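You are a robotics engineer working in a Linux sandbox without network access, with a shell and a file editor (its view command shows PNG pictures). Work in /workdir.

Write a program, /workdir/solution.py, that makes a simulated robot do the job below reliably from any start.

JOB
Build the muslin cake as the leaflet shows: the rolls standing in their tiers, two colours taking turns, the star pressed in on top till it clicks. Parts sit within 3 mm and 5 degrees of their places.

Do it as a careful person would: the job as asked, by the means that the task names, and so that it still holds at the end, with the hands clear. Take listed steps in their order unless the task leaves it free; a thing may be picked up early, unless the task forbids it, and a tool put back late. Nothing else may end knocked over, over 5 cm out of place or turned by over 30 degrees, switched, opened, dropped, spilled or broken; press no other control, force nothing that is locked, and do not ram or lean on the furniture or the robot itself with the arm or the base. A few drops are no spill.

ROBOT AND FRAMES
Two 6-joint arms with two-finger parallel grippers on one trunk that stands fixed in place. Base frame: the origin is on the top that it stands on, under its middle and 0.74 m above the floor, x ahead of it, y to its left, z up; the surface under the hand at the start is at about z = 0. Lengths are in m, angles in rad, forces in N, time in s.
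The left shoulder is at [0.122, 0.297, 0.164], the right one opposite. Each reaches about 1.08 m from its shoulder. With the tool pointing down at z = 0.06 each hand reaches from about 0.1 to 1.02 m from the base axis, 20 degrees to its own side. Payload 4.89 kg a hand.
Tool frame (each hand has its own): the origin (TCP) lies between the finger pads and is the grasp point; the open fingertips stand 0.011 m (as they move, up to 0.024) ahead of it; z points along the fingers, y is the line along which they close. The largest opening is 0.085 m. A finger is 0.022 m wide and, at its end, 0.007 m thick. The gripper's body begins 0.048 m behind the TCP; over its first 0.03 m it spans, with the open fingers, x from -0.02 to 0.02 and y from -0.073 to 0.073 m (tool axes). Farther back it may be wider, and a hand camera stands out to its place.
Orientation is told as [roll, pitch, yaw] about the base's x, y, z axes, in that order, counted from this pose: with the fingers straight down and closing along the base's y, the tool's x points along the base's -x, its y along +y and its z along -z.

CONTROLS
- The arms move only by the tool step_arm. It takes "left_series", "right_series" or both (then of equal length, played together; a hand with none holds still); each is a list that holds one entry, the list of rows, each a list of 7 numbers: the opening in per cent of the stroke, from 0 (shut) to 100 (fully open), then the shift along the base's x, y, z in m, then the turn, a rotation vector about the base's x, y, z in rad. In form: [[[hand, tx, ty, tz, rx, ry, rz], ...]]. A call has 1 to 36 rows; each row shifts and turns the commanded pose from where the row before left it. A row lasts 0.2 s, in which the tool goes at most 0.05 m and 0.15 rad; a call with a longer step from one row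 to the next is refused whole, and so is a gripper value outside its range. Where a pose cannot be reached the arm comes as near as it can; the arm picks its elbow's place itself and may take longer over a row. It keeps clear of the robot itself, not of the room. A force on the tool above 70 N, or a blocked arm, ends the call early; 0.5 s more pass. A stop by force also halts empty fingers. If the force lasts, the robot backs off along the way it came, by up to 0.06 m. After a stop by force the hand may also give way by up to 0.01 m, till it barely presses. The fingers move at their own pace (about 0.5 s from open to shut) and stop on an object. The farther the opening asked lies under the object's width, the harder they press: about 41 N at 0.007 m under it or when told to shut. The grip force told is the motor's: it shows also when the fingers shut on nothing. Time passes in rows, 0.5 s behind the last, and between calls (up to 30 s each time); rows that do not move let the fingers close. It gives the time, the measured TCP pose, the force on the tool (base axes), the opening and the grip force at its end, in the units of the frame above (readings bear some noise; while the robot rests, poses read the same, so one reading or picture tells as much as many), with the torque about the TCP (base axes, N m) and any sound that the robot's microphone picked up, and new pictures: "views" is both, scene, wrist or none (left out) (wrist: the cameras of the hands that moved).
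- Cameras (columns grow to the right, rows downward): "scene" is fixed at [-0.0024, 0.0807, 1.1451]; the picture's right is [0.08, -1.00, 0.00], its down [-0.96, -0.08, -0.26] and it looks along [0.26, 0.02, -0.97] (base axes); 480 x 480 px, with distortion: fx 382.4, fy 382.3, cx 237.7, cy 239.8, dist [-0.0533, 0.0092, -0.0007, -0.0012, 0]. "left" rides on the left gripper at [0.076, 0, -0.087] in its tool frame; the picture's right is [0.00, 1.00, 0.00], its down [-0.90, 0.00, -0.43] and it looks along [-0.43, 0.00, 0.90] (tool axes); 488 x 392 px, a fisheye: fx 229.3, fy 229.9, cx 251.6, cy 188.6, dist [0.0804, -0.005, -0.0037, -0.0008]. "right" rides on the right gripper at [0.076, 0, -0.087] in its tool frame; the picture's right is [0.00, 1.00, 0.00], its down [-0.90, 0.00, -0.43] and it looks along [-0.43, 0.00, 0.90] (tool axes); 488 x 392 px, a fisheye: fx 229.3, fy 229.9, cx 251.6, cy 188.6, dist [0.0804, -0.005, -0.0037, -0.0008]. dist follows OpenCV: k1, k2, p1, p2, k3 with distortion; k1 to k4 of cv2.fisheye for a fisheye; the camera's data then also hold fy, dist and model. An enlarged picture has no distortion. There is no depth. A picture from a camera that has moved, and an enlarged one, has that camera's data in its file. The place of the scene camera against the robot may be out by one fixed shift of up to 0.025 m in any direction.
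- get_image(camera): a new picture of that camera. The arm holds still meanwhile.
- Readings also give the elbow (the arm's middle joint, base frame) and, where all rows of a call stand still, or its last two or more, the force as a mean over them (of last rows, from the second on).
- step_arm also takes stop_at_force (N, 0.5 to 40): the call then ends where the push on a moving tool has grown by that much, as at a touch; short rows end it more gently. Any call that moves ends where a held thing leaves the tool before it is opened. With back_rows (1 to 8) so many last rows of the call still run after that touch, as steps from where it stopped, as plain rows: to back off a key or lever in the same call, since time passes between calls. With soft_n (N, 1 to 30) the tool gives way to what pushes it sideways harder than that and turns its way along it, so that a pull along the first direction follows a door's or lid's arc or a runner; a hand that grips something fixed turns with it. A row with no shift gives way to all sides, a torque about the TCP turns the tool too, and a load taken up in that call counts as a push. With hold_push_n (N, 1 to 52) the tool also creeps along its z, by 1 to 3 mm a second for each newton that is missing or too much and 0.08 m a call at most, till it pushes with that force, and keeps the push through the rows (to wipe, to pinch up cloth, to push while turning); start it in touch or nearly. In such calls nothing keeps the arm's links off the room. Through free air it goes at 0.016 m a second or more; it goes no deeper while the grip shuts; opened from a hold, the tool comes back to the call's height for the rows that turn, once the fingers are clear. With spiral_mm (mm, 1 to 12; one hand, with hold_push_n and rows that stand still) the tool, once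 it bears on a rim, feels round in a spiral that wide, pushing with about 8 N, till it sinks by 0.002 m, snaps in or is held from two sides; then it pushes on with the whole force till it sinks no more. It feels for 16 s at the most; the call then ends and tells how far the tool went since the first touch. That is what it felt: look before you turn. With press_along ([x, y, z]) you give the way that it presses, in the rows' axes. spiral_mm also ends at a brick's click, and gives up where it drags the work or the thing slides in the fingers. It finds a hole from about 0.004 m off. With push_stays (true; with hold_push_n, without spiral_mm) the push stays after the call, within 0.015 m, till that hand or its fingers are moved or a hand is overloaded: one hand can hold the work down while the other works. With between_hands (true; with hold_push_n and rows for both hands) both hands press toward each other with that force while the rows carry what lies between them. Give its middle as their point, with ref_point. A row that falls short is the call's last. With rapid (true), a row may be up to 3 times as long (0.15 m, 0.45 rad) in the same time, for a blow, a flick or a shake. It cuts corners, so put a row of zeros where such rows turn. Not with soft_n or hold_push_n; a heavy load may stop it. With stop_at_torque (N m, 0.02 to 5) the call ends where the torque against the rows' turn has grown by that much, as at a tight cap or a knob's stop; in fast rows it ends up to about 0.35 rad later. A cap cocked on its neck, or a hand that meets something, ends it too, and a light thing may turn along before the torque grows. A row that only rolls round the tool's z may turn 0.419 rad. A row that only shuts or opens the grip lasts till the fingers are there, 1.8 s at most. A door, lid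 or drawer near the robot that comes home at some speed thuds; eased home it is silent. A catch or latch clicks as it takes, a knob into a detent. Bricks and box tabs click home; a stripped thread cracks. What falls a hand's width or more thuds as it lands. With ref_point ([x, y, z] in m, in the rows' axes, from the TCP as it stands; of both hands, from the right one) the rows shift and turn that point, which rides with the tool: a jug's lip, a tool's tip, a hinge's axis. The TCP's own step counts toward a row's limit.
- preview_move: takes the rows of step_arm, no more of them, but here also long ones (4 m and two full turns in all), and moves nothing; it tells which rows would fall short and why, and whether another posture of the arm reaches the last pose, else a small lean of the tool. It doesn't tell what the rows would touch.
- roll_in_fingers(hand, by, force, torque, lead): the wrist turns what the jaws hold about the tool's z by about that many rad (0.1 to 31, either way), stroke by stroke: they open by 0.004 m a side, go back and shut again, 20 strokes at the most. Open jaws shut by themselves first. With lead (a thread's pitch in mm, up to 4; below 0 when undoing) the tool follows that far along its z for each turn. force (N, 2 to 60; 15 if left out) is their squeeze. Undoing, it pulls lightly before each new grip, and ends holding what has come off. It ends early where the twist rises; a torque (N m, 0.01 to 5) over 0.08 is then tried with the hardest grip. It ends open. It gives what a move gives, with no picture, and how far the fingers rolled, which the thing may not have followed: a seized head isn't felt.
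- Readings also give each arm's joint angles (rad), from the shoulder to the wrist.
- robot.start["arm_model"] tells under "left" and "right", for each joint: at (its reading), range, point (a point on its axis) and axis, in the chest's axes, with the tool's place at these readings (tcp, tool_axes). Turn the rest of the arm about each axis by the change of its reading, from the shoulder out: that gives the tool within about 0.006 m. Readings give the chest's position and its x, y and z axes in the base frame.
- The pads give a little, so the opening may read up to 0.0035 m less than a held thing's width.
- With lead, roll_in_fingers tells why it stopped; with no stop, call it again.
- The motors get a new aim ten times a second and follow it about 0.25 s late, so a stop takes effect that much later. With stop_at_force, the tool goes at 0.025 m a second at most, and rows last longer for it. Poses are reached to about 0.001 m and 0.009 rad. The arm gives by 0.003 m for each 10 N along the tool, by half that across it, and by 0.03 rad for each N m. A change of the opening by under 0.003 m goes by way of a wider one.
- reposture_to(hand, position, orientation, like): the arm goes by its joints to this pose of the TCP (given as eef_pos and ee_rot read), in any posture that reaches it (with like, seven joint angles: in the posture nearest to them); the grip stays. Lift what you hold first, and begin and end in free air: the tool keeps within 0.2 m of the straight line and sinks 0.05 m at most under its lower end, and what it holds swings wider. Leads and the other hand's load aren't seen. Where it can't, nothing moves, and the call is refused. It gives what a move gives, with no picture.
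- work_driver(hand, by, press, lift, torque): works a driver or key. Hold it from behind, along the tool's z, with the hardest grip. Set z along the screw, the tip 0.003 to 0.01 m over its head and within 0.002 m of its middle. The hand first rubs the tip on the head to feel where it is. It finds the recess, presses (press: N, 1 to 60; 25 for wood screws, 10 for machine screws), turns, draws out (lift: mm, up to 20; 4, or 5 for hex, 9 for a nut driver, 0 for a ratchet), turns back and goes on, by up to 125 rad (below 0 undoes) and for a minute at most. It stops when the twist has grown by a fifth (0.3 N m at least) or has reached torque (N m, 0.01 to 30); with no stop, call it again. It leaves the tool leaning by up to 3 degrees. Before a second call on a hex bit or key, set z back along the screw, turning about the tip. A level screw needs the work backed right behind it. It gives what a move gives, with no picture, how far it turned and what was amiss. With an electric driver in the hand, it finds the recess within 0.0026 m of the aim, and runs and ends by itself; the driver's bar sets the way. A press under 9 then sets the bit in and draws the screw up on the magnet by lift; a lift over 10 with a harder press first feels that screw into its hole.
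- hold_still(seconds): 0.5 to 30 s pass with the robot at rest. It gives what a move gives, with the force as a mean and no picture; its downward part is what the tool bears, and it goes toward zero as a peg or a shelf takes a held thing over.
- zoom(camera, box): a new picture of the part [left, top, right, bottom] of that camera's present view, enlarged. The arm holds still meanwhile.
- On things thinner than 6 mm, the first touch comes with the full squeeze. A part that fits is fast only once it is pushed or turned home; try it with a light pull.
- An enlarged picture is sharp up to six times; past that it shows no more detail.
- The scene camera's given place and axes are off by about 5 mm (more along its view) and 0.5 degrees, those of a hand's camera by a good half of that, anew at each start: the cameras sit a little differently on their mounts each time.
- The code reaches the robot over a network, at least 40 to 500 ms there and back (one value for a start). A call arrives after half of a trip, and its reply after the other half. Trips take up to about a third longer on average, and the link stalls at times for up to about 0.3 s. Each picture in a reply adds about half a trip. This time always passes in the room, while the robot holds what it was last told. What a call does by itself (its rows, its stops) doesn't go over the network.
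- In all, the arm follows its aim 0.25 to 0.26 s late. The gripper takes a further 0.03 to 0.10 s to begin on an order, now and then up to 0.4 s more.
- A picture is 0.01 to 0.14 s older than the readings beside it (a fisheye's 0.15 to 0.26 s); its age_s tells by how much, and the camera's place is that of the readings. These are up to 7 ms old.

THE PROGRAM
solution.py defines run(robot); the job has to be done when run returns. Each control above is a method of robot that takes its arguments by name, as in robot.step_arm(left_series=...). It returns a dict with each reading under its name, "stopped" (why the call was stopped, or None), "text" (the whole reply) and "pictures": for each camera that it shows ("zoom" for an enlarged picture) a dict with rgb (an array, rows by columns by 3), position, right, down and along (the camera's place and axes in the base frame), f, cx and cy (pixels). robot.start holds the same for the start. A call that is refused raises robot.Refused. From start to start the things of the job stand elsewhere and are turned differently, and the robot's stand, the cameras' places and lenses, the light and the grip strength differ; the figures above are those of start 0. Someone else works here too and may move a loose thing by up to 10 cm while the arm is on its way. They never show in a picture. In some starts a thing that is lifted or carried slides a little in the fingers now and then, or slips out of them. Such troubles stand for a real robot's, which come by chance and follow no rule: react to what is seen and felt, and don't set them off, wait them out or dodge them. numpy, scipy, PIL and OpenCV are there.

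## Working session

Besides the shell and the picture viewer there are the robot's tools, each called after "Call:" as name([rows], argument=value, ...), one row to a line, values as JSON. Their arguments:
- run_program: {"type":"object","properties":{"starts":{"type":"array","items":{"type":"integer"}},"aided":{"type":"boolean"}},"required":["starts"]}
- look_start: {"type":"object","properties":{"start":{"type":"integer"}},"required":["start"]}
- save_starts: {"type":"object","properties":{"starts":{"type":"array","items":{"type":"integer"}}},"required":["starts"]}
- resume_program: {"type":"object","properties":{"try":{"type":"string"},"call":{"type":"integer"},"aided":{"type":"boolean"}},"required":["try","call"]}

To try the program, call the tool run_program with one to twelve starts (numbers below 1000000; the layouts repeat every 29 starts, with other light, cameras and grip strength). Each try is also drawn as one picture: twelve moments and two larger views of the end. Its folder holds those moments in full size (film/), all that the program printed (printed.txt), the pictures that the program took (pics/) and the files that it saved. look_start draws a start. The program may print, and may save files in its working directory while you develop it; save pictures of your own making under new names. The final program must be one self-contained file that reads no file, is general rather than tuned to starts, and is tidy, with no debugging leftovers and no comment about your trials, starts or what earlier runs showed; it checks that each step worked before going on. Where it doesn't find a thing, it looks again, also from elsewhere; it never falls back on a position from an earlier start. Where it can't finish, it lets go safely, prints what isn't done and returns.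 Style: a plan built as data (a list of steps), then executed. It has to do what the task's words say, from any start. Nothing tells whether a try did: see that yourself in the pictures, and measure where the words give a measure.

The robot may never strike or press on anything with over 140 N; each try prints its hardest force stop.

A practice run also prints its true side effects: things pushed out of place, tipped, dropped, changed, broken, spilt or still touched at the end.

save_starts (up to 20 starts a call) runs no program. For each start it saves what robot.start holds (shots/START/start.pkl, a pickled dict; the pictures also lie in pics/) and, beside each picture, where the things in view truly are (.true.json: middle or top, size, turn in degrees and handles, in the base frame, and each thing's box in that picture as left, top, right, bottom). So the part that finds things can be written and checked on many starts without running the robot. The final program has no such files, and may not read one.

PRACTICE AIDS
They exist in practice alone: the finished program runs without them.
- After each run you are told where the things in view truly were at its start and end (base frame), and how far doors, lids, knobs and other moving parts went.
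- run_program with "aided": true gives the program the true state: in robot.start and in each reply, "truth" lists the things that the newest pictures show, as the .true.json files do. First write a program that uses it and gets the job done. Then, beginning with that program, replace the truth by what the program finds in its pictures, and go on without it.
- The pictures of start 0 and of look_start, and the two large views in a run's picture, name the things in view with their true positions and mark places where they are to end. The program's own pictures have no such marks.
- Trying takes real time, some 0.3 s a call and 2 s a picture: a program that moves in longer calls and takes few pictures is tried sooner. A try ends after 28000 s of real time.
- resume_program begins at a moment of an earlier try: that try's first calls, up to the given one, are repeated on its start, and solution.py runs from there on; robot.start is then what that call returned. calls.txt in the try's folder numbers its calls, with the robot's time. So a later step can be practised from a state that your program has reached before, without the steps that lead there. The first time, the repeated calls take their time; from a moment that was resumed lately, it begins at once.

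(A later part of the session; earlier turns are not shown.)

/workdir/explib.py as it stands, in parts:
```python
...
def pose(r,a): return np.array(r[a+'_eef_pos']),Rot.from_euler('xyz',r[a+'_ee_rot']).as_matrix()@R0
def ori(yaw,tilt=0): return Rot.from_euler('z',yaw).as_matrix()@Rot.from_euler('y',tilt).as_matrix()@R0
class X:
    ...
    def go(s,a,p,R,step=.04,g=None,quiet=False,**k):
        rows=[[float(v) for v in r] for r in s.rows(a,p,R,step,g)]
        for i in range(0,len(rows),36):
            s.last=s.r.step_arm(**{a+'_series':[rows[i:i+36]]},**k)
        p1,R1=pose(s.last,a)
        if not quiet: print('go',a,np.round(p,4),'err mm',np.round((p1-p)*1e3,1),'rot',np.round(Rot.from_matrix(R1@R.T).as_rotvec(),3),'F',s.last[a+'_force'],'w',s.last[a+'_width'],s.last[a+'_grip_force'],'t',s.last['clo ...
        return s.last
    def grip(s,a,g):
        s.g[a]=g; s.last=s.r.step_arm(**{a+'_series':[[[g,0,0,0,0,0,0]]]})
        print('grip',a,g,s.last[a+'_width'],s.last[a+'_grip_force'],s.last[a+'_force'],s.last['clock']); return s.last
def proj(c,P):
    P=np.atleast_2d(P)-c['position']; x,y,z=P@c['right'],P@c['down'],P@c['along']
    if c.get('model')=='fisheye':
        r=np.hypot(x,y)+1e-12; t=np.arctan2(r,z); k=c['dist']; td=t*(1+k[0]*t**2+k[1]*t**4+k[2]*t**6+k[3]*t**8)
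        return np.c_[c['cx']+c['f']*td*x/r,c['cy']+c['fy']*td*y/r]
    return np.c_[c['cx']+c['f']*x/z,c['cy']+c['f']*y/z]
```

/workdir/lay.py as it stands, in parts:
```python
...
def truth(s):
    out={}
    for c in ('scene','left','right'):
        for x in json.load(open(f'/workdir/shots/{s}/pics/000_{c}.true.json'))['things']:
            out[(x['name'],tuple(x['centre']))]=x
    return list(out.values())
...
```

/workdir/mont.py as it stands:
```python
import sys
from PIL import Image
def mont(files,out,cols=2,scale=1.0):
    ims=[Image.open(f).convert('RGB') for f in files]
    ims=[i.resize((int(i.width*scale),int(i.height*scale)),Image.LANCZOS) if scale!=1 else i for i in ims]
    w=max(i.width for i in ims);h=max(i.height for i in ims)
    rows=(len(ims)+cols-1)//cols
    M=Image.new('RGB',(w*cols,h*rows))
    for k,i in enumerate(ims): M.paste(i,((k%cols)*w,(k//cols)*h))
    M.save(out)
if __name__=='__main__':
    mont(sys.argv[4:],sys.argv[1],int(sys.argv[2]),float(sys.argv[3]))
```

Call:
run_program(starts=[2])

```text
start 2: the program ran to its end; ended at 33 s after 23 calls; force stops 0; side effects: none; picture: runs/003_start2/film.png
truly, at the start (base frame, m): cake board middle [0.32, -0.03, 0.059], turned -90.0 degrees; rolled muslin middle [0.293, 0.356, 0.038], turned -51.0 degrees; rolled muslin middle [0.076, 0.154, 0.038], turned -71.0 degrees; rolled muslin middle [0.34, 0.26, 0.038], turned -80.0 degrees; rolled muslin middle [0.221, 0.118, 0.038], turned -35.0 degrees; rolled muslin middle [0.256, 0.247, 0.038], turned -116.0 degrees; rolled muslin middle [0.479, -0.029, 0.038], turned 157.0 degrees; wide cake tier middle [0.443, 0.202, 0.04], turned -88.0 degrees; rolled face cloth middle [0.169, -0.048, 0.029], turned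 15.0 degrees; rolled face cloth middle [0.25, -0.268, 0.029], turned 155.0 degrees; rolled face cloth middle [0.115, -0.183, 0.029], turned -43.0 degrees; rolled face cloth middle [0.31, -0.189, 0.029], turned -23.0 degrees; rolled face cloth middle [0.431, -0.242, 0.029], turned -57.0 degrees; rolled face cloth middle [0.379, -0.161, 0.029], turned -86.0 degrees; narrow cake tier middle [0.531, -0.354, 0.025], turned 4.0 degrees; rolled sock middle [0.313, -0.349, 0.022], turned 12.0 degrees
truly, at the end (base frame, m): cake board middle [0.32, -0.03, 0.059], turned -90.0 degrees; rolled muslin middle [0.293, 0.356, 0.038], turned -51.0 degrees; rolled muslin middle [0.076, 0.154, 0.038], turned -71.0 degrees; rolled muslin middle [0.34, 0.26, 0.038], turned -80.0 degrees; rolled muslin middle [0.221, 0.118, 0.038], turned -35.0 degrees; rolled muslin middle [0.256, 0.247, 0.038], turned -116.0 degrees; rolled muslin middle [0.479, -0.029, 0.038], turned 157.0 degrees; wide cake tier middle [0.443, 0.202, 0.04], turned -88.0 degrees; rolled face cloth middle [0.169, -0.048, 0.029], turned 15.0 degrees; rolled face cloth middle [0.25, -0.268, 0.029], turned 155.0 degrees; rolled face cloth middle [0.115, -0.183, 0.029], turned -43.0 degrees; rolled face cloth middle [0.31, -0.189, 0.029], turned -23.0 degrees; rolled face cloth middle [0.431, -0.242, 0.029], turned -57.0 degrees; rolled face cloth middle [0.379, -0.161, 0.029], turned -86.0 degrees; narrow cake tier middle [0.531, -0.354, 0.025], turned 4.0 degrees; rolled sock middle [0.313, -0.349, 0.022], turned 12.0 degrees
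, 0.731]
left_elbow: [0.0992, 0.3766, 0.583]
right_eef_pos: [0.524, -0.2005, 0.3468]
right_ee_rot: [0.0, 0.0, 0.0]
right_force: [0.5, 0.2, 0.1]
right_torque: [0.01, -0.01, -0.01]
right_width: 0.0854
right_grip_force: 0.1
right_joint angles: [0.178, 0.009, 0.0, 1.562, 1.571, 1.571, 0.178]
right_elbow: [0.0617, -0.4128, 0.5877]
left joints allow a turn about the tool's z of: [3.665, -2.269]
chest position: [-0.0, -0.0001, 0.1639]
chest axes: [[1.0, -0.0001, 0.0], [0.0001, 1.0, 0.0], [0.0, 0.0, 1.0]] dict_keys(['stopped', 'text', 'clock', 'left_eef_pos', 'left_ee_rot', 'left_force', 'left_torque', 'left_width', 'left_grip_force', 'left_joint angles', 'left_elbow', 'right_eef_pos', 'right_ee_rot', 'right_force', 'right_torque', 'right_width', 'right_grip_force', 'right_joint angles', 'right_elbow', "left joints allow a turn about the tool's z of", 'chest position', 'chest axes', 'pictures'])
2.12 times; it has an f, cx and cy of its own dict_keys(['stopped', 'text', '2.12 times; it has an f, cx and cy of its own', 'pictures'])
go left [ 0.36 -0.03  0.22] err mm [0.6 0.3 0.6] rot [0. 0. 0.] F [-0.2, 0.0, 0.8] w 0.0854 0.0 t 7.0 None
go left [ 0.36 -0.03  0.22] err mm [-1.8  1.2 -0.1] rot [0. 0. 0.] F [0.3, 0.6, -0.1] w 0.0854 0.1 t 8.3 None
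go left [ 0.28 -0.03  0.17] err mm [-3.5  1.5 -1.3] rot [0. 0. 0.] F [-0.4, -0.5, 0.2] w 0.0854 0.0 t 10.1 None
2.00 times; it has an f, cx and cy of its own dict_keys(['stopped', 'text', '2.00 times; it has an f, cx and cy of its own', 'pictures'])
go left [0.32 0.02 0.17] err mm [ 0.3 -0.8  1.2] rot [-0.005  0.002  0.004] F [0.9, -0.7, -0.1] w 0.0854 0.0 t 14.9 None
2.05 times; it has an f, cx and cy of its own dict_keys(['stopped', 'text', '2.05 times; it has an f, cx and cy of its own', 'pictures'])
go left [0.32 0.1  0.17] err mm [ 0.9 -0.2 -1. ] rot [-0.002 -0.006 -0.001] F [0.5, -0.4, -0.1] w 0.0854 0.1 t 18.4 None
2.52 times; it has an f, cx and cy of its own dict_keys(['stopped', 'text', '2.52 times; it has an f, cx and cy of its own', 'pictures'])
go left [0.32 0.1  0.25] err mm [-1.1 -0.1 -0.5] rot [-0.002  0.007  0.004] F [-0.2, -0.7, 0.2] w 0.0854 0.1 t 23.4 None
go left [ 0.4  -0.1   0.25] err mm [0.4 1.1 1.1] rot [ 0.     0.002 -0.007] F [0.8, 0.6, 0.1] w 0.0854 0.0 t 25.7 None
go left [0.4 0.  0.3] err mm [-1.2  0.2  0.7] rot [-0.003 -0.007  0.002] F [-0.3, 0.3, -0.1] w 0.0854 0.0 t 30.2 None
go left [0.3 0.  0.3] err mm [-0.3 -2.5 -0.2] rot [ 0.004  0.002 -0.   ] F [-0.1, -0.1, 0.0] w 0.0854 0.1 t 32.4 None
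```

```bash
cd /workdir; head -c 3000 runs/003_start2/printed.txt; ls runs/003_start2/pics | grep png; cat runs/003_start2/calls.txt | cut -c1-150 | head -8;  python3 mont.py pics/m1.png 3 1.25 $(ls runs/003_start2/pics/*.png | grep -v 000_ | head -9); cat runs/003_start2/pics/003_zoom.json
```

```text
['Refused', 'start']
{'stopped': None, 'text': 'every row is in reach', 'every row is in reach': '', 'pictures': {}}
{'stopped': None, 'text': 'every row is in reach', 'every row is in reach': '', 'pictures': {}}
go left [ 0.36 -0.03  0.22] err mm [ 3.8 -2.6 -0.3] rot [0.002 0.    0.   ] F [0.7, 0.2, 0.4] w 0.0854 0.0 t 3.9 None
clock: 3.9
left_eef_pos: [0.3638, -0.0326, 0.2197]
left_ee_rot: [0.002, 0.0, 0.0]
left_force: [0.7, 0.2, 0.4]
left_torque: [-0.03, 0.0, 0.0]
left_width: 0.0854
left_grip_force: 0.0
left_joint angles: [0.731, 0.134, 0.0, 1.758, 1.89, 1.573, 0.731]
left_elbow: [0.0992, 0.3766, 0.583]
right_eef_pos: [0.524, -0.2005, 0.3468]
right_ee_rot: [0.0, 0.0, 0.0]
right_force: [0.5, 0.2, 0.1]
right_torque: [0.01, -0.01, -0.01]
right_width: 0.0854
right_grip_force: 0.1
right_joint angles: [0.178, 0.009, 0.0, 1.562, 1.571, 1.571, 0.178]
right_elbow: [0.0617, -0.4128, 0.5877]
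left joints allow a turn about the tool's z of: [3.665, -2.269]
chest position: [-0.0, -0.0001, 0.1639]
chest axes: [[1.0, -0.0001, 0.0], [0.0001, 1.0, 0.0], [0.0, 0.0, 1.0]] dict_keys(['stopped', 'text', 'clock', 'left_eef_pos', 'left_ee_rot', 'left_force', 'left_torque', 'left_width', 'left_grip_force', 'left_joint angles', 'left_elbow', 'right_eef_pos', 'right_ee_rot', 'right_force', 'right_torque', 'right_width', 'right_grip_force', 'right_joint angles', 'right_elbow', "left joints allow a turn about the tool's z of", 'chest position', 'chest axes', 'pictures'])
2.12 times; it has an f, cx and cy of its own dict_keys(['stopped', 'text', '2.12 times; it has an f, cx and cy of its own', 'pictures'])
go left [ 0.36 -0.03  0.22] err mm [0.6 0.3 0.6] rot [0. 0. 0.] F [-0.2, 0.0, 0.8] w 0.0854 0.0 t 7.0 None
go left [ 0.36 -0.03  0.22] err mm [-1.8  1.2 -0.1] rot [0. 0. 0.] F [0.3, 0.6, -0.1] w 0.0854 0.1 t 8.3 None
go left [ 0.28 -0.03  0.17] err mm [-3.5  1.5 -1.3] rot [0. 0. 0.] F [-0.4, -0.5, 0.2] w 0.0854 0.0 t 10.1 None
2.00 times; it has an f, cx and cy of its own dict_keys(['stopped', 'text', '2.00 times; it has an f, cx and cy of its own', 'pictures'])
go left [0.32 0.02 0.17] err mm [ 0.3 -0.8  1.2] rot [-0.005  0.002  0.004] F [0.9, -0.7, -0.1] w 0.0854 0.0 t 14.9 None
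2.05 times; it has an f, cx and cy of its own dict_keys(['stopped', 'text', '2.05 times; it has an f, cx and cy of its own', 'pictures'])
go left [0.32 0.1  0.17] err mm [ 0.9 -0.2 -1. ] rot [-0.002 -0.006 -0.001] F [0.5, -0.4, -0.1] w 0.0854 0.1 t 18.4 None
2.52 times; it has an f, cx and cy of its own dict_keys(['stopped', 'text', '2.52 times; it has an f, cx and cy of its own', 'pictures'])
go left [0.32 0.1  0.25] err mm [-1.1 -0.1 -0.5] rot [-0.002  0.007  0.004] F [-0.2, -0.7, 0.2] w 0.0854 0.1 t 23.4 None
go left [ 0.4  -0.1   0.25] err mm [0.4 1.1 1.1] rot [ 0.     0.002 -0.007] F [0.8, 0.6, 0.1] w 0.0854 0.0 t 25.7 None
go left [0.4 0.  0.3] err mm [-1.2  0.2  0.7] rot [-0.003 -0.007  0.002] F [-0.3, 0.3, -0.1] w 0.0854 0.0 t 30.2 None
go left [0.3 0.  0.3] err mm [-0.3 -2.5 -0.2] rot000_left.png
000_right.png
000_scene.png
003_left.png
004_left.png
005_zoom.png
010_left.png
011_zoom.png
014_left.png
015_zoom.png
018_left.png
019_zoom.png
021_left.png
023_zoom.png
024_zoom.png
025_zoom.png
027_left.png
027_scene.png
1 0.6 s preview_move
2 1.1 s preview_move
3 3.9 s step_arm
4 4.7 s get_image
5 5.5 s zoom
6 7.0 s step_arm
7 8.3 s step_arm
8 10.1 s step_armcat: runs/003_start2/pics/003_zoom.json: No such file or directory
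```

View /workdir/pics/m1.png

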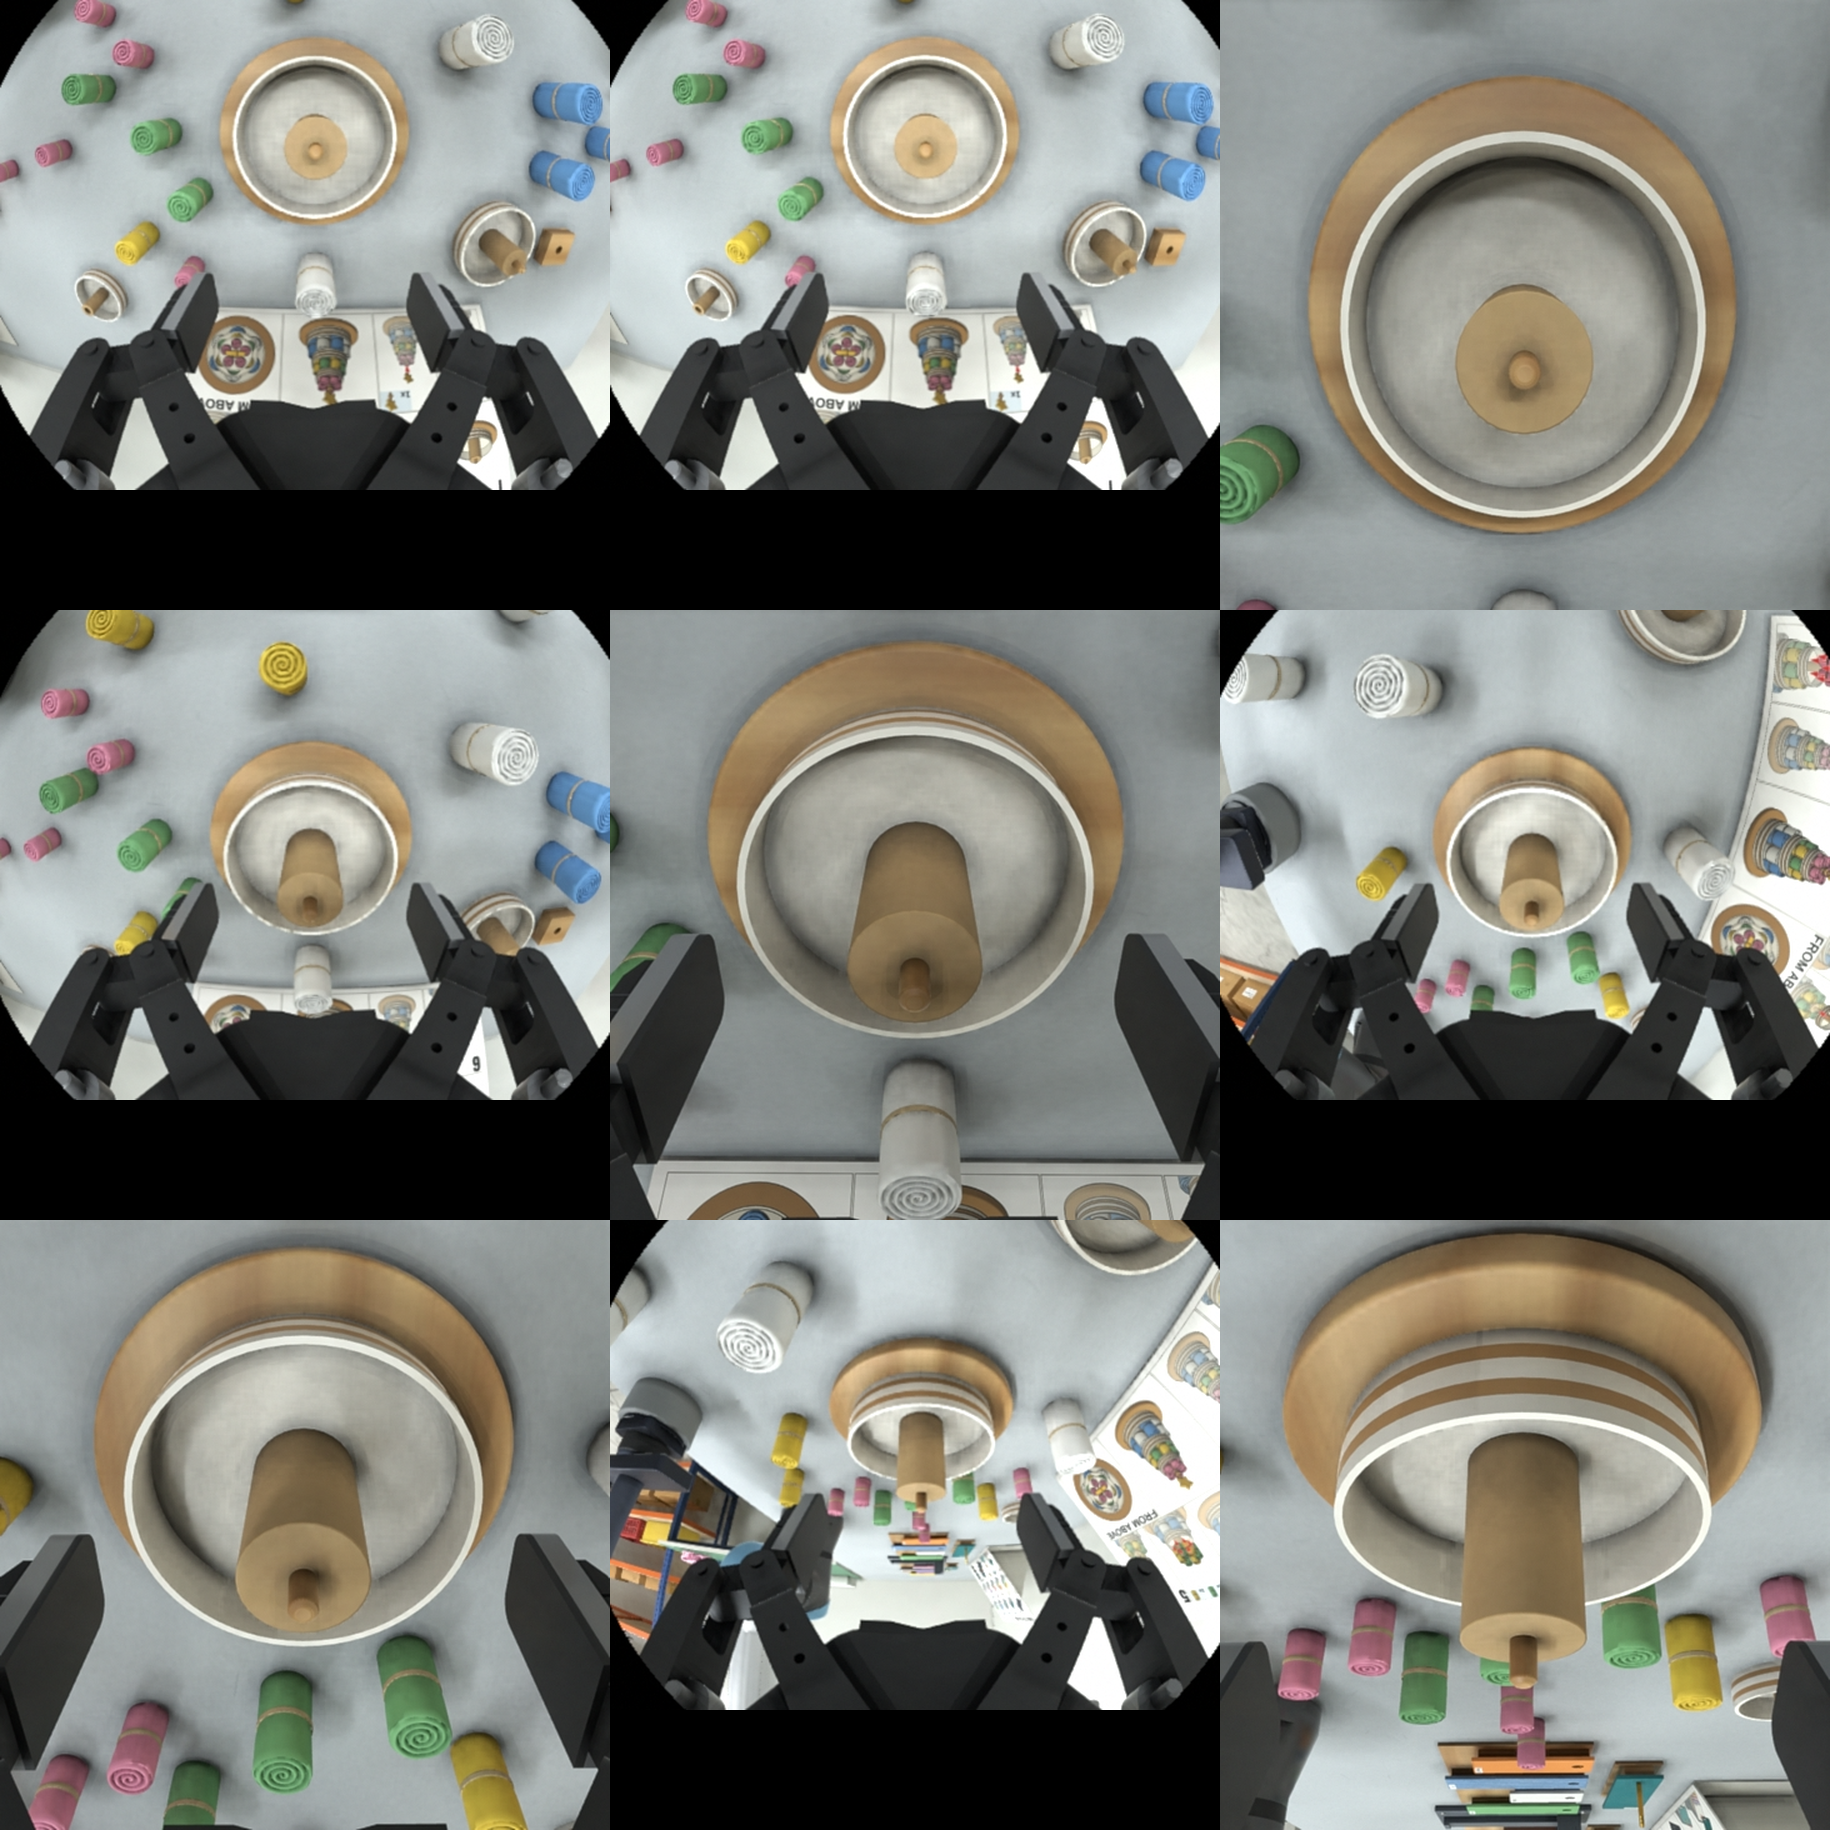

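```bash
cd /workdir; python3 mont.py pics/m1.png 3 1.0 $(ls runs/003_start2/pics/*.png | grep -v 000_ | tail -6); cat runs/003_start2/pics/{004_left,005_zoom,023_zoom}.json
```

```text
{"position": [0.2876, -0.0319, 0.3065], "right": [-0.001, 1.0, 0.0004], "down": [0.9024, 0.0008, 0.4309], "along": [0.4309, 0.0009, -0.9024], "f": 229.3, "cx": 251.6, "cy": 188.6, "fy": 229.9, "dist": [0.0804, -0.005, -0.0037, -0.0008], "model": "fisheye", "age_s": 0.172}{"position": [0.2876, -0.0319, 0.3065], "right": [-0.001, 1.0, 0.0005], "down": [0.9024, 0.0006, 0.431], "along": [0.431, 0.0009, -0.9024], "f": 486.2, "cx": 241.1, "cy": 444.3, "age_s": 0.159}{"position": [0.2917, -0.097, 0.2904], "right": [0.006, 1.0, -0.0001], "down": [0.5868, -0.0034, 0.8097], "along": [0.8096, -0.005, -0.5868], "f": 361.7, "cx": 130.3, "cy": 353.3, "age_s": 0.16}
```

View /workdir/pics/m1.png

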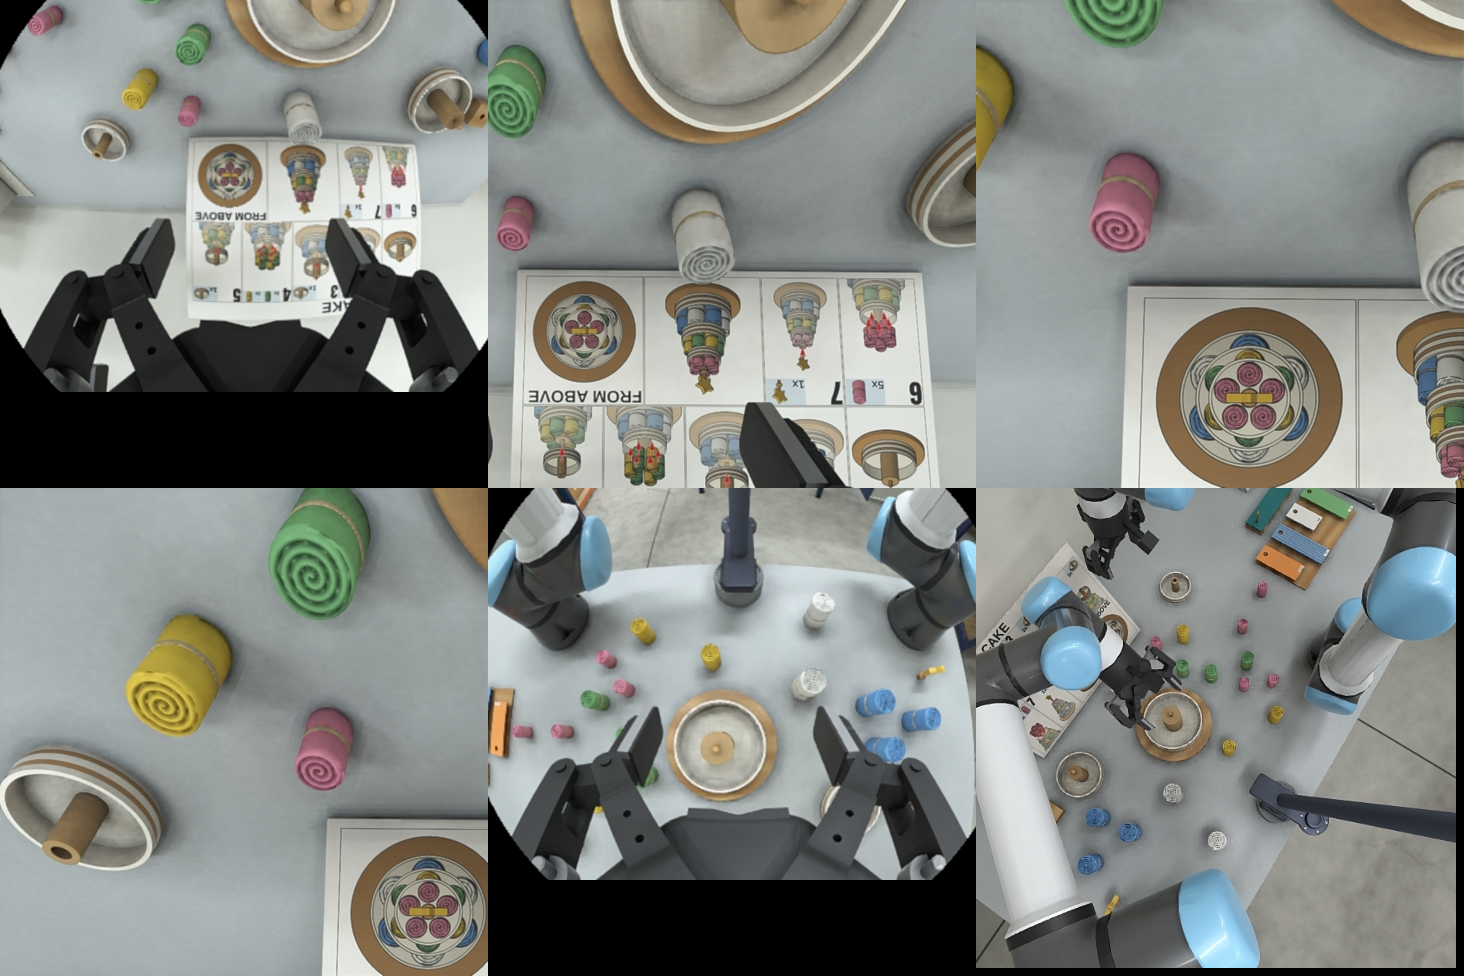

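```bash
cd /workdir; python3 - <<'E'
import pickle,numpy as np
for s,(u,v) in {4:(200,250),11:(205,364),2:(137,415)}.items():
    c=pickle.load(open(f'shots/{s}/start.pkl','rb'))['pictures']['scene']
    d=c['along']+c['right']*(u-c['cx'])/c['f']+c['down']*(v-c['cy'])/c['f']
    print(s,c['position']+d*(0.045-c['position'][2])/d[2])
import lay
print([(x['name'],x['centre']) for x in lay.truth(4)])
E
cat explib.py > solution.py; cat >> solution.py <<'E'
def run(robot):
    x=X(robot); a='left'
    def look(P,half):
        c=robot.get_image(camera=a)['pictures'][a]
        u,v=proj(c,np.array(P))[0]; h=max(41,half/np.linalg.norm(np.array(P)-c['position'])*229)
        r=robot.zoom(camera=a,box=[int(u-h),int(v-h),int(u+h),int(v+h)])
    def watch(tag,rows,n=3):
        p0,R_=pose(x.last,a)
        x.last=robot.step_arm(left_series=[rows]); tot=np.sum(np.array(rows)[:,1:],0)
        out=[]
        for i in range(n):
            p,R=pose(x.last,a); out.append((x.last['clock'],np.round((p-p0-tot[:3])*1e3,1).tolist(),np.round((Rot.from_matrix(R@R_.T).as_rotvec()-tot[3:])*1e3,0).tolist()))
            x.last=robot.hold_still(seconds=.5) if i!=1 else robot.step_arm(left_series=[[[100,0,0,0,0,0,0]]*2])
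        print(tag,out)
    x.go(a,[.35,.1,.3],ori(0)); x.last=robot.hold_still(seconds=1)
    watch('fast x',[[100,-.04,0,0,0,0,0]]*3)
    watch('fast x+0',[[100,.04,0,0,0,0,0]]*3+[[100,0,0,0,0,0,0]]*2)
    watch('slow z',[[100,0,0,-.01,0,0,0]]*4)
    watch('tiny',[[100,.001,0,0,0,0,0]])
    watch('tiny',[[100,0,.0005,0,0,0,0]])
    watch('tiny',[[100,0,0,.002,0,0,0]])
    watch('tinyrot',[[100,0,0,0,.004,0,0]])
    watch('rot',[[100,0,0,0,0,0,.1]]*4)
    watch('rot',[[100,0,0,0,0,0,-.1]]*4)
    for g in (100,75,50,25,0):
        x.grip(a,g); robot.get_image(camera=a); robot.zoom(camera=a,box=[150,160,350,320])
    x.grip(a,100)
    p,R=pose(x.last,a)
    for yaw in (0,1.57,-1.57):
      for ang in (-1.2,-.5,0.3,1.3):
        res=[]
        for d in (.26,.22,.18,.15):
            T=np.array([.06+d*np.cos(ang),.42+d*np.sin(ang),.07]); M=np.array([.06+.35*np.cos(ang),.42+.35*np.sin(ang),.25])
            r=robot.preview_move(left_series=[[[100,*map(float,M-p),0,0,ang+yaw],[100,*map(float,T-M+[0,0,.05]),0,0,0],[100,0,0,-.05,0,0,0]]])
            res.append((d,r['text'][:260]))
        print(yaw,ang,res)
E
```

```text
4 [0.13955828 0.11891893 0.045     ]
11 [0.19986431 0.23887832 0.045     ]
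2 [0.19451102 0.4132339  0.045     ]
[('cake board', [0.284, -0.05, 0.059]), ('rolled muslin', [0.089, 0.095, 0.038]), ('rolled muslin', [0.305, 0.229, 0.038]), ('rolled muslin', [0.52, 0.311, 0.038]), ('rolled muslin', [0.031, 0.177, 0.038]), ('rolled muslin', [0.236, 0.402, 0.038]), ('rolled muslin', [0.283, 0.141, 0.038]), ('wide cake tier', [0.42, 0.158, 0.04]), ('rolled face cloth', [0.41, -0.358, 0.029]), ('rolled face cloth', [0.038, -0.227, 0.029]), ('rolled face cloth', [0.114, -0.116, 0.029]), ('rolled face cloth', [0.48, -0.434, 0.029]), ('rolled face cloth', [0.2, -0.26, 0.029]), ('rolled face cloth', [0.328, -0.475, 0.029]), ('narrow cake tier', [0.415, -0.239, 0.025]), ('rolled sock', [0.318, -0.26, 0.022])]
```

Call:
run_program(starts=[4])

```text
start 4: the program ran to its end; ended at 74 s after 102 calls; force stops 0; side effects: none; picture: runs/004_start4/film.png
truly, at the start (base frame, m): cake board middle [0.284, -0.05, 0.059], turned -88.0 degrees; rolled muslin middle [0.089, 0.095, 0.038], turned -152.0 degrees; rolled muslin middle [0.305, 0.229, 0.038], turned 171.0 degrees; rolled muslin middle [0.52, 0.311, 0.038], turned 127.0 degrees; rolled muslin middle [0.031, 0.177, 0.038], turned 41.0 degrees; rolled muslin middle [0.236, 0.402, 0.038], turned -87.0 degrees; rolled muslin middle [0.283, 0.141, 0.038], turned 3.0 degrees; wide cake tier middle [0.42, 0.158, 0.04], turned -91.0 degrees; rolled face cloth middle [0.41, -0.358, 0.029], turned 26.0 degrees; rolled face cloth middle [0.038, -0.227, 0.029], turned 173.0 degrees; rolled face cloth middle [0.114, -0.116, 0.029], turned -43.0 degrees; rolled face cloth middle [0.48, -0.434, 0.029], turned 19.0 degrees; rolled face cloth middle [0.2, -0.26, 0.029], turned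 -72.0 degrees; rolled face cloth middle [0.328, -0.475, 0.029], turned 85.0 degrees; narrow cake tier middle [0.415, -0.239, 0.025], turned 1.0 degrees; rolled sock middle [0.318, -0.26, 0.022], turned 22.0 degrees
truly, at the end (base frame, m): cake board middle [0.284, -0.05, 0.059], turned -88.0 degrees; rolled muslin middle [0.089, 0.095, 0.038], turned -152.0 degrees; rolled muslin middle [0.305, 0.229, 0.038], turned 171.0 degrees; rolled muslin middle [0.52, 0.311, 0.038], turned 127.0 degrees; rolled muslin middle [0.031, 0.177, 0.038], turned 41.0 degrees; rolled muslin middle [0.236, 0.402, 0.038], turned -87.0 degrees; rolled muslin middle [0.283, 0.141, 0.038], turned 3.0 degrees; wide cake tier middle [0.42, 0.158, 0.04], turned -91.0 degrees; rolled face cloth middle [0.41, -0.358, 0.029], turned 26.0 degrees; rolled face cloth middle [0.038, -0.227, 0.029], turned 173.0 degrees; rolled face cloth middle [0.114, -0.116, 0.029], turned -43.0 degrees; rolled face cloth middle [0.48, -0.434, 0.029], turned 19.0 degrees; rolled face cloth middle [0.2, -0.26, 0.029], turned -72.0 degrees; rolled face cloth middle [0.328, -0.475, 0.029], turned 85.0 degrees; narrow cake tier middle [0.415, -0.239, 0.025], turned 1.0 degrees; rolled sock middle [0.318, -0.26, 0.022], turned 22.0 degrees
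t: row 2, 3 (row 2: the arm would meet the robot's body; short by 0.018 m and 0.0 rad; no clear posture reaches the last pose from here; it does with the tool turned by [0.244, 0.087, 0.0] rad about the base axes)"), (0.15, "left hand would fall short: row 2, 3 (row 2: the arm would meet the robot's body; short by 0.049 m and 0.0 rad; no clear posture reaches the last pose from here; it does with the tool turned by [0.489, 0.192, 0.0] rad about the base axes)")]
-1.57 -0.5 [(0.26, 'every row is in reach'), (0.22, 'every row is in reach'), (0.18, "left hand would fall short: row 2, 3 (row 2: the arm would meet the robot's body; short by 0.016 m and 0.0 rad; no clear posture reaches the last pose from here; it does with the tool turned by [0.122, 0.227, 0.0] rad about the base axes)"), (0.15, "left hand would fall short: row 2, 3 (row 2: the arm would meet the robot's body; short by 0.048 m and 0.0 rad; no clear posture reaches the last pose from here; it does with the tool turned by [0.244, 0.454, 0.0] rad about the base axes)")]
-1.57 0.3 [(0.26, 'every row is in reach'), (0.22, 'every row is in reach'), (0.18, "left hand would fall short: row 2, 3 (row 2: the arm would meet the robot's body; short by 0.018 m and 0.0 rad; no clear posture reaches the last pose from here; it does with the tool turned by [-0.07, 0.244, 0.0] rad about the base axes)"), (0.15, "left hand would fall short: row 2, 3 (row 2: the arm would meet the robot's body; short by 0.048 m and 0.0 rad; no clear posture reaches the last pose from here; it does with the tool turned by [-0.157, 0.506, 0.0] rad about the base axes)")]
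-1.57 1.3 [(0.26, "left hand would fall short: row 1, 2, 3 (row 1: the arm would meet the robot's body; short by 0.292 m and 0.122 rad; another posture of the arm reaches the last pose)"), (0.22, "left hand would fall short: row 1, 2, 3 (row 1: the arm would meet the robot's body; short by 0.292 m and 0.122 rad; another posture of the arm reaches the last pose)"), (0.18, "left hand would fall short: row 1, 2, 3 (row 1: the arm would meet the robot's body; short by 0.292 m and 0.122 rad; no clear posture reaches the last pose from here; it does with the tool turned by [-0.244, 0.07, 0.0] rad about the base axes)"), (0.15, "left hand would fall short: row 1, 2, 3 (row 1: the arm would meet the robot's body; short by 0.292 m and 0.122 rad; no clear posture reaches the last pose from here; it does with the tool turned by [-0.506, 0.14, 0.0] rad about the base axes)")]
```

```bash
cd /workdir; head -16 runs/004_start4/printed.txt; tail -12 runs/004_start4/printed.txt | sed -e 's/left hand would fall short: //g; s/the arm would meet the robot.s body/BODY/g; s/every row is in reach/OK/g; s/no clear posture reaches the last pose from here; it does with the tool turned by/lean/g; s/rad about the base axes//g' | cut -c1-420 | head -8;  python3 mont.py pics/m1.png 5 0.7 $(ls runs/004_start4/pics/*left.png | grep -v 000_) $(ls runs/004_start4/pics/*zoom.png)
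```

```text
go left [0.35 0.1  0.3 ] err mm [-0.6  0.1 -1. ] rot [-0.004 -0.002 -0.   ] F [0.0, 0.2, 0.0] w 0.0852 0.1 t 1.9 None
fast x [(5.3, [0.1, 0.4, 0.7], [0.0, -5.0, 0.0]), (6.5, [0.5, 0.3, 0.7], [0.0, 0.0, -1.0]), (7.7, [0.5, 0.3, 0.7], [0.0, 0.0, -1.0])]
fast x+0 [(10.8, [-0.1, 0.8, 0.0], [0.0, 0.0, 0.0]), (12.0, [-0.3, 0.8, 0.0], [0.0, 0.0, 0.0]), (13.2, [-0.3, 0.8, 0.0], [0.0, 0.0, 0.0])]
slow z [(16.1, [0.0, -0.6, -0.2], [0.0, 0.0, 0.0]), (17.5, [-0.2, -0.5, -0.1], [0.0, 0.0, 0.0]), (18.6, [-0.2, -0.5, -0.1], [0.0, 0.0, 0.0])]
tiny [(20.9, [-0.1, 0.3, -0.4], [0.0, 0.0, 0.0]), (22.2, [-0.1, 0.3, -0.4], [0.0, 0.0, 0.0]), (23.4, [-0.1, 0.3, -0.4], [0.0, 0.0, 0.0])]
tiny [(25.7, [0.0, -0.5, 0.0], [0.0, 0.0, 0.0]), (27.0, [0.0, -0.5, 0.0], [0.0, 0.0, 0.0]), (28.3, [0.0, -0.5, 0.0], [0.0, 0.0, 0.0])]
tiny [(30.5, [-0.3, 0.0, 0.2], [0.0, 0.0, 0.0]), (31.8, [-0.2, 0.0, 0.2], [0.0, 0.0, 0.0]), (32.9, [-0.2, 0.0, 0.2], [0.0, 0.0, 0.0])]
tinyrot [(35.3, [0.0, 0.0, 0.0], [-4.0, 0.0, 0.0]), (36.5, [0.0, 0.0, 0.0], [-4.0, 0.0, 0.0]), (37.7, [0.0, 0.0, 0.0], [-4.0, 0.0, 0.0])]
rot [(40.6, [0.1, 0.1, 0.9], [0.0, 0.0, -3.0]), (41.8, [0.1, 0.1, 0.9], [0.0, 0.0, -3.0]), (43.1, [0.1, 0.1, 0.9], [0.0, 0.0, -3.0])]
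rot [(46.0, [0.0, -0.1, -0.1], [0.0, 0.0, 8.0]), (47.2, [0.0, 0.0, -0.1], [0.0, 0.0, 9.0]), (48.4, [0.0, 0.0, -0.1], [0.0, 0.0, 9.0])]
grip left 100 0.0852 0.2 [0.4, -0.2, 0.3] 50.6
grip left 75 0.0646 0.1 [-0.3, -0.6, 0.0] 52.6
grip left 50 0.0425 0.0 [-0.3, 0.2, -0.1] 54.5
grip left 25 0.0213 0.1 [-0.1, 0.1, -0.4] 56.5
grip left 0 0.0001 31.5 [-0.3, 1.0, 0.2] 58.4
grip left 100 0.0851 0.0 [-0.8, -0.5, 0.0] 60.8
0 -1.2 [(0.26, 'OK'), (0.22, 'OK'), (0.18, "row 2, 3 (row 2: BODY; short by 0.017 m and 0.0 rad; lean [0.105, 0.244, 0.0] )"), (0.15, "row 2, 3 (row 2: BODY; short by 0.049 m and 0.0 rad; lean [0.489, 0.192, 0.0] )")]
0 -0.5 [(0.26, 'OK'), (0.22, 'OK'), (0.18, "row 2, 3 (row 2: BODY; short by 0.016 m and 0.0 rad; lean [-0.07, 0.244, 0.0] )"), (0.15, "row 2, 3 (row 2: BODY; short by 0.049 m and 0.0 rad; lean [0.244, 0.454, 0.0] )")]
0 0.3 [(0.26, 'OK'), (0.22, 'OK'), (0.18, "row 2, 3 (row 2: BODY; short by 0.016 m and 0.0 rad; lean [-0.227, 0.122, 0.0] )"), (0.15, "row 2, 3 (row 2: BODY; short by 0.05 m and 0.0 rad; lean [-0.157, 0.506, 0.0] )")]
0 1.3 [(0.26, "row 1, 2, 3 (row 1: BODY; short by 0.289 m and 0.559 rad; another posture of the arm reaches the last pose)"), (0.22, "row 1, 2, 3 (row 1: BODY; short by 0.289 m and 0.559 rad; another posture of the arm reaches the last pose)"), (0.18, "row 1, 2, 3 (row 1: BODY; short by 0.289 m and 0.559 rad; lean [-0.227, -0.122, 0.0] )"), (0.15, "row 1, 2, 3 (row 1: BODY; short by 0.289 m and 0.559 rad; lean [-0.50
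1.57 -1.2 [(0.26, 'OK'), (0.22, 'OK'), (0.18, "row 2, 3 (row 2: BODY; short by 0.016 m and 0.0 rad; lean [0.105, 0.244, 0.0] )"), (0.15, "row 2, 3 (row 2: BODY; short by 0.046 m and 0.0 rad; lean [0.489, 0.192, 0.0] )")]
1.57 -0.5 [(0.26, 'OK'), (0.22, 'OK'), (0.18, "row 2, 3 (row 2: BODY; short by 0.016 m and 0.0 rad; lean [-0.07, 0.244, 0.0] )"), (0.15, "row 2, 3 (row 2: BODY; short by 0.046 m and 0.0 rad; lean [0.244, 0.454, 0.0] )")]
1.57 0.3 [(0.26, 'OK'), (0.22, 'OK'), (0.18, "row 2, 3 (row 2: BODY; short by 0.015 m and 0.0 rad; lean [-0.227, 0.122, 0.0] )"), (0.15, "row 2, 3 (row 2: BODY; short by 0.046 m and 0.0 rad; lean [-0.157, 0.506, 0.0] )")]
1.57 1.3 [(0.26, "row 1, 2, 3 (row 1: BODY; short by 0.29 m and 1.222 rad; another posture of the arm reaches the last pose)"), (0.22, "row 1, 2, 3 (row 1: BODY; short by 0.29 m and 1.222 rad; another posture of the arm reaches the last pose)"), (0.18, "row 1, 2, 3 (row 1: BODY; short by 0.29 m and 1.222 rad; lean [-0.227, -0.122, 0.0] )"), (0.15, "row 1, 2, 3 (row 1: BODY; short by 0.29 m and 1.222 rad; lean [-0.506
```

View /workdir/pics/m1.png

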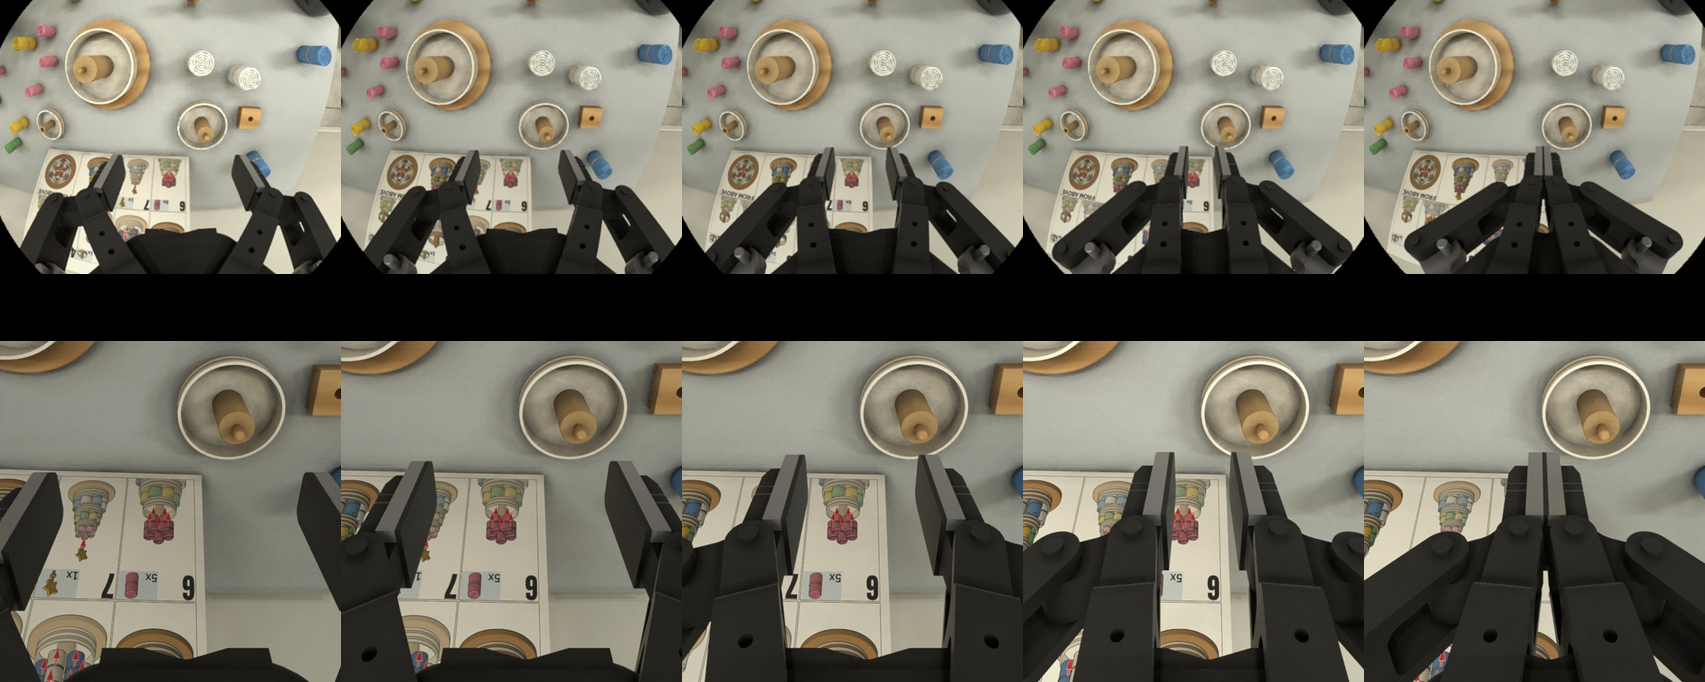

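```bash
cd /workdir
cat explib.py > solution.py; cat >> solution.py <<'E'
def run(robot):
    x=X(robot)
    def look(a,P,half):
        x.last=robot.step_arm(**{a+'_series':[[[100,0,0,0,0,0,0]]]})
        p,R=pose(x.last,a); C=p+R@[.076,0,-.087]
        c=dict(robot.start['pictures'][a]); c.update(position=C,right=R@[0,1,0],down=R@[-.9026,0,-.4305],along=R@[-.4305,0,.9026])
        u,v=proj(c,np.array(P))[0]; h=max(41,half/np.linalg.norm(np.array(P)-C)*229)
        r=robot.zoom(camera=a,box=[int(u-h),int(v-h),int(u+h),int(v+h)]); print('ZOOM',a,x.last[a+'_eef_pos'],x.last[a+'_ee_rot'])
    def view(a,P,half,yaw,tilt,dist,off=.2):
        R=ori(yaw,tilt); d=R@[-np.sin(.445-off),0,np.cos(.445-off)]
        x.go(a,np.array(P)-d*dist-R@[.076,0,-.087],R,step=.03); look(a,P,half)
    a='left'
    W=[.42,.158,.04]
    x.go(a,[.42,.15,.25],ori(0))
    for yaw,tilt,dist in ((0,.25,.22),(0,-.3,.24),(-1.5,-.7,.25),(-1.5,0,.22),(-3,0,.22)): view(a,W,.07,yaw,tilt,dist)
    x.go(a,[.3,.1,.25],ori(-1.5))
    S=[.14,.119,.04]
    for yaw,tilt,dist in ((-1.5,.25,.22),(-1.5,-.4,.24),(-2.3,-.7,.26),(-3,-.7,.26)): view(a,S,.05,yaw,tilt,dist)
    x.go(a,[.3,.1,.25],ori(-3,-.8),views='wrist')
    x.go(a,[.3,.3,.3],ori(-1.5,0))
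    a='right'
    N=[.415,-.239,.025]
    for yaw,tilt,dist in ((0,.25,.2),(0,-.3,.22),(1.5,-.7,.25),(1.5,0,.2),(3,0,.2)): view(a,N,.05,yaw,tilt,dist)
    x.go(a,[.4,-.24,.2],ori(1.5))
    x.go(a,[.4,-.2,.2],ori(0))
    view(a,[.535,-.215,.045],.06,0,-.45,.22,off=.1)
    robot.get_image(camera=a)
E
```

```text
(no output)
```

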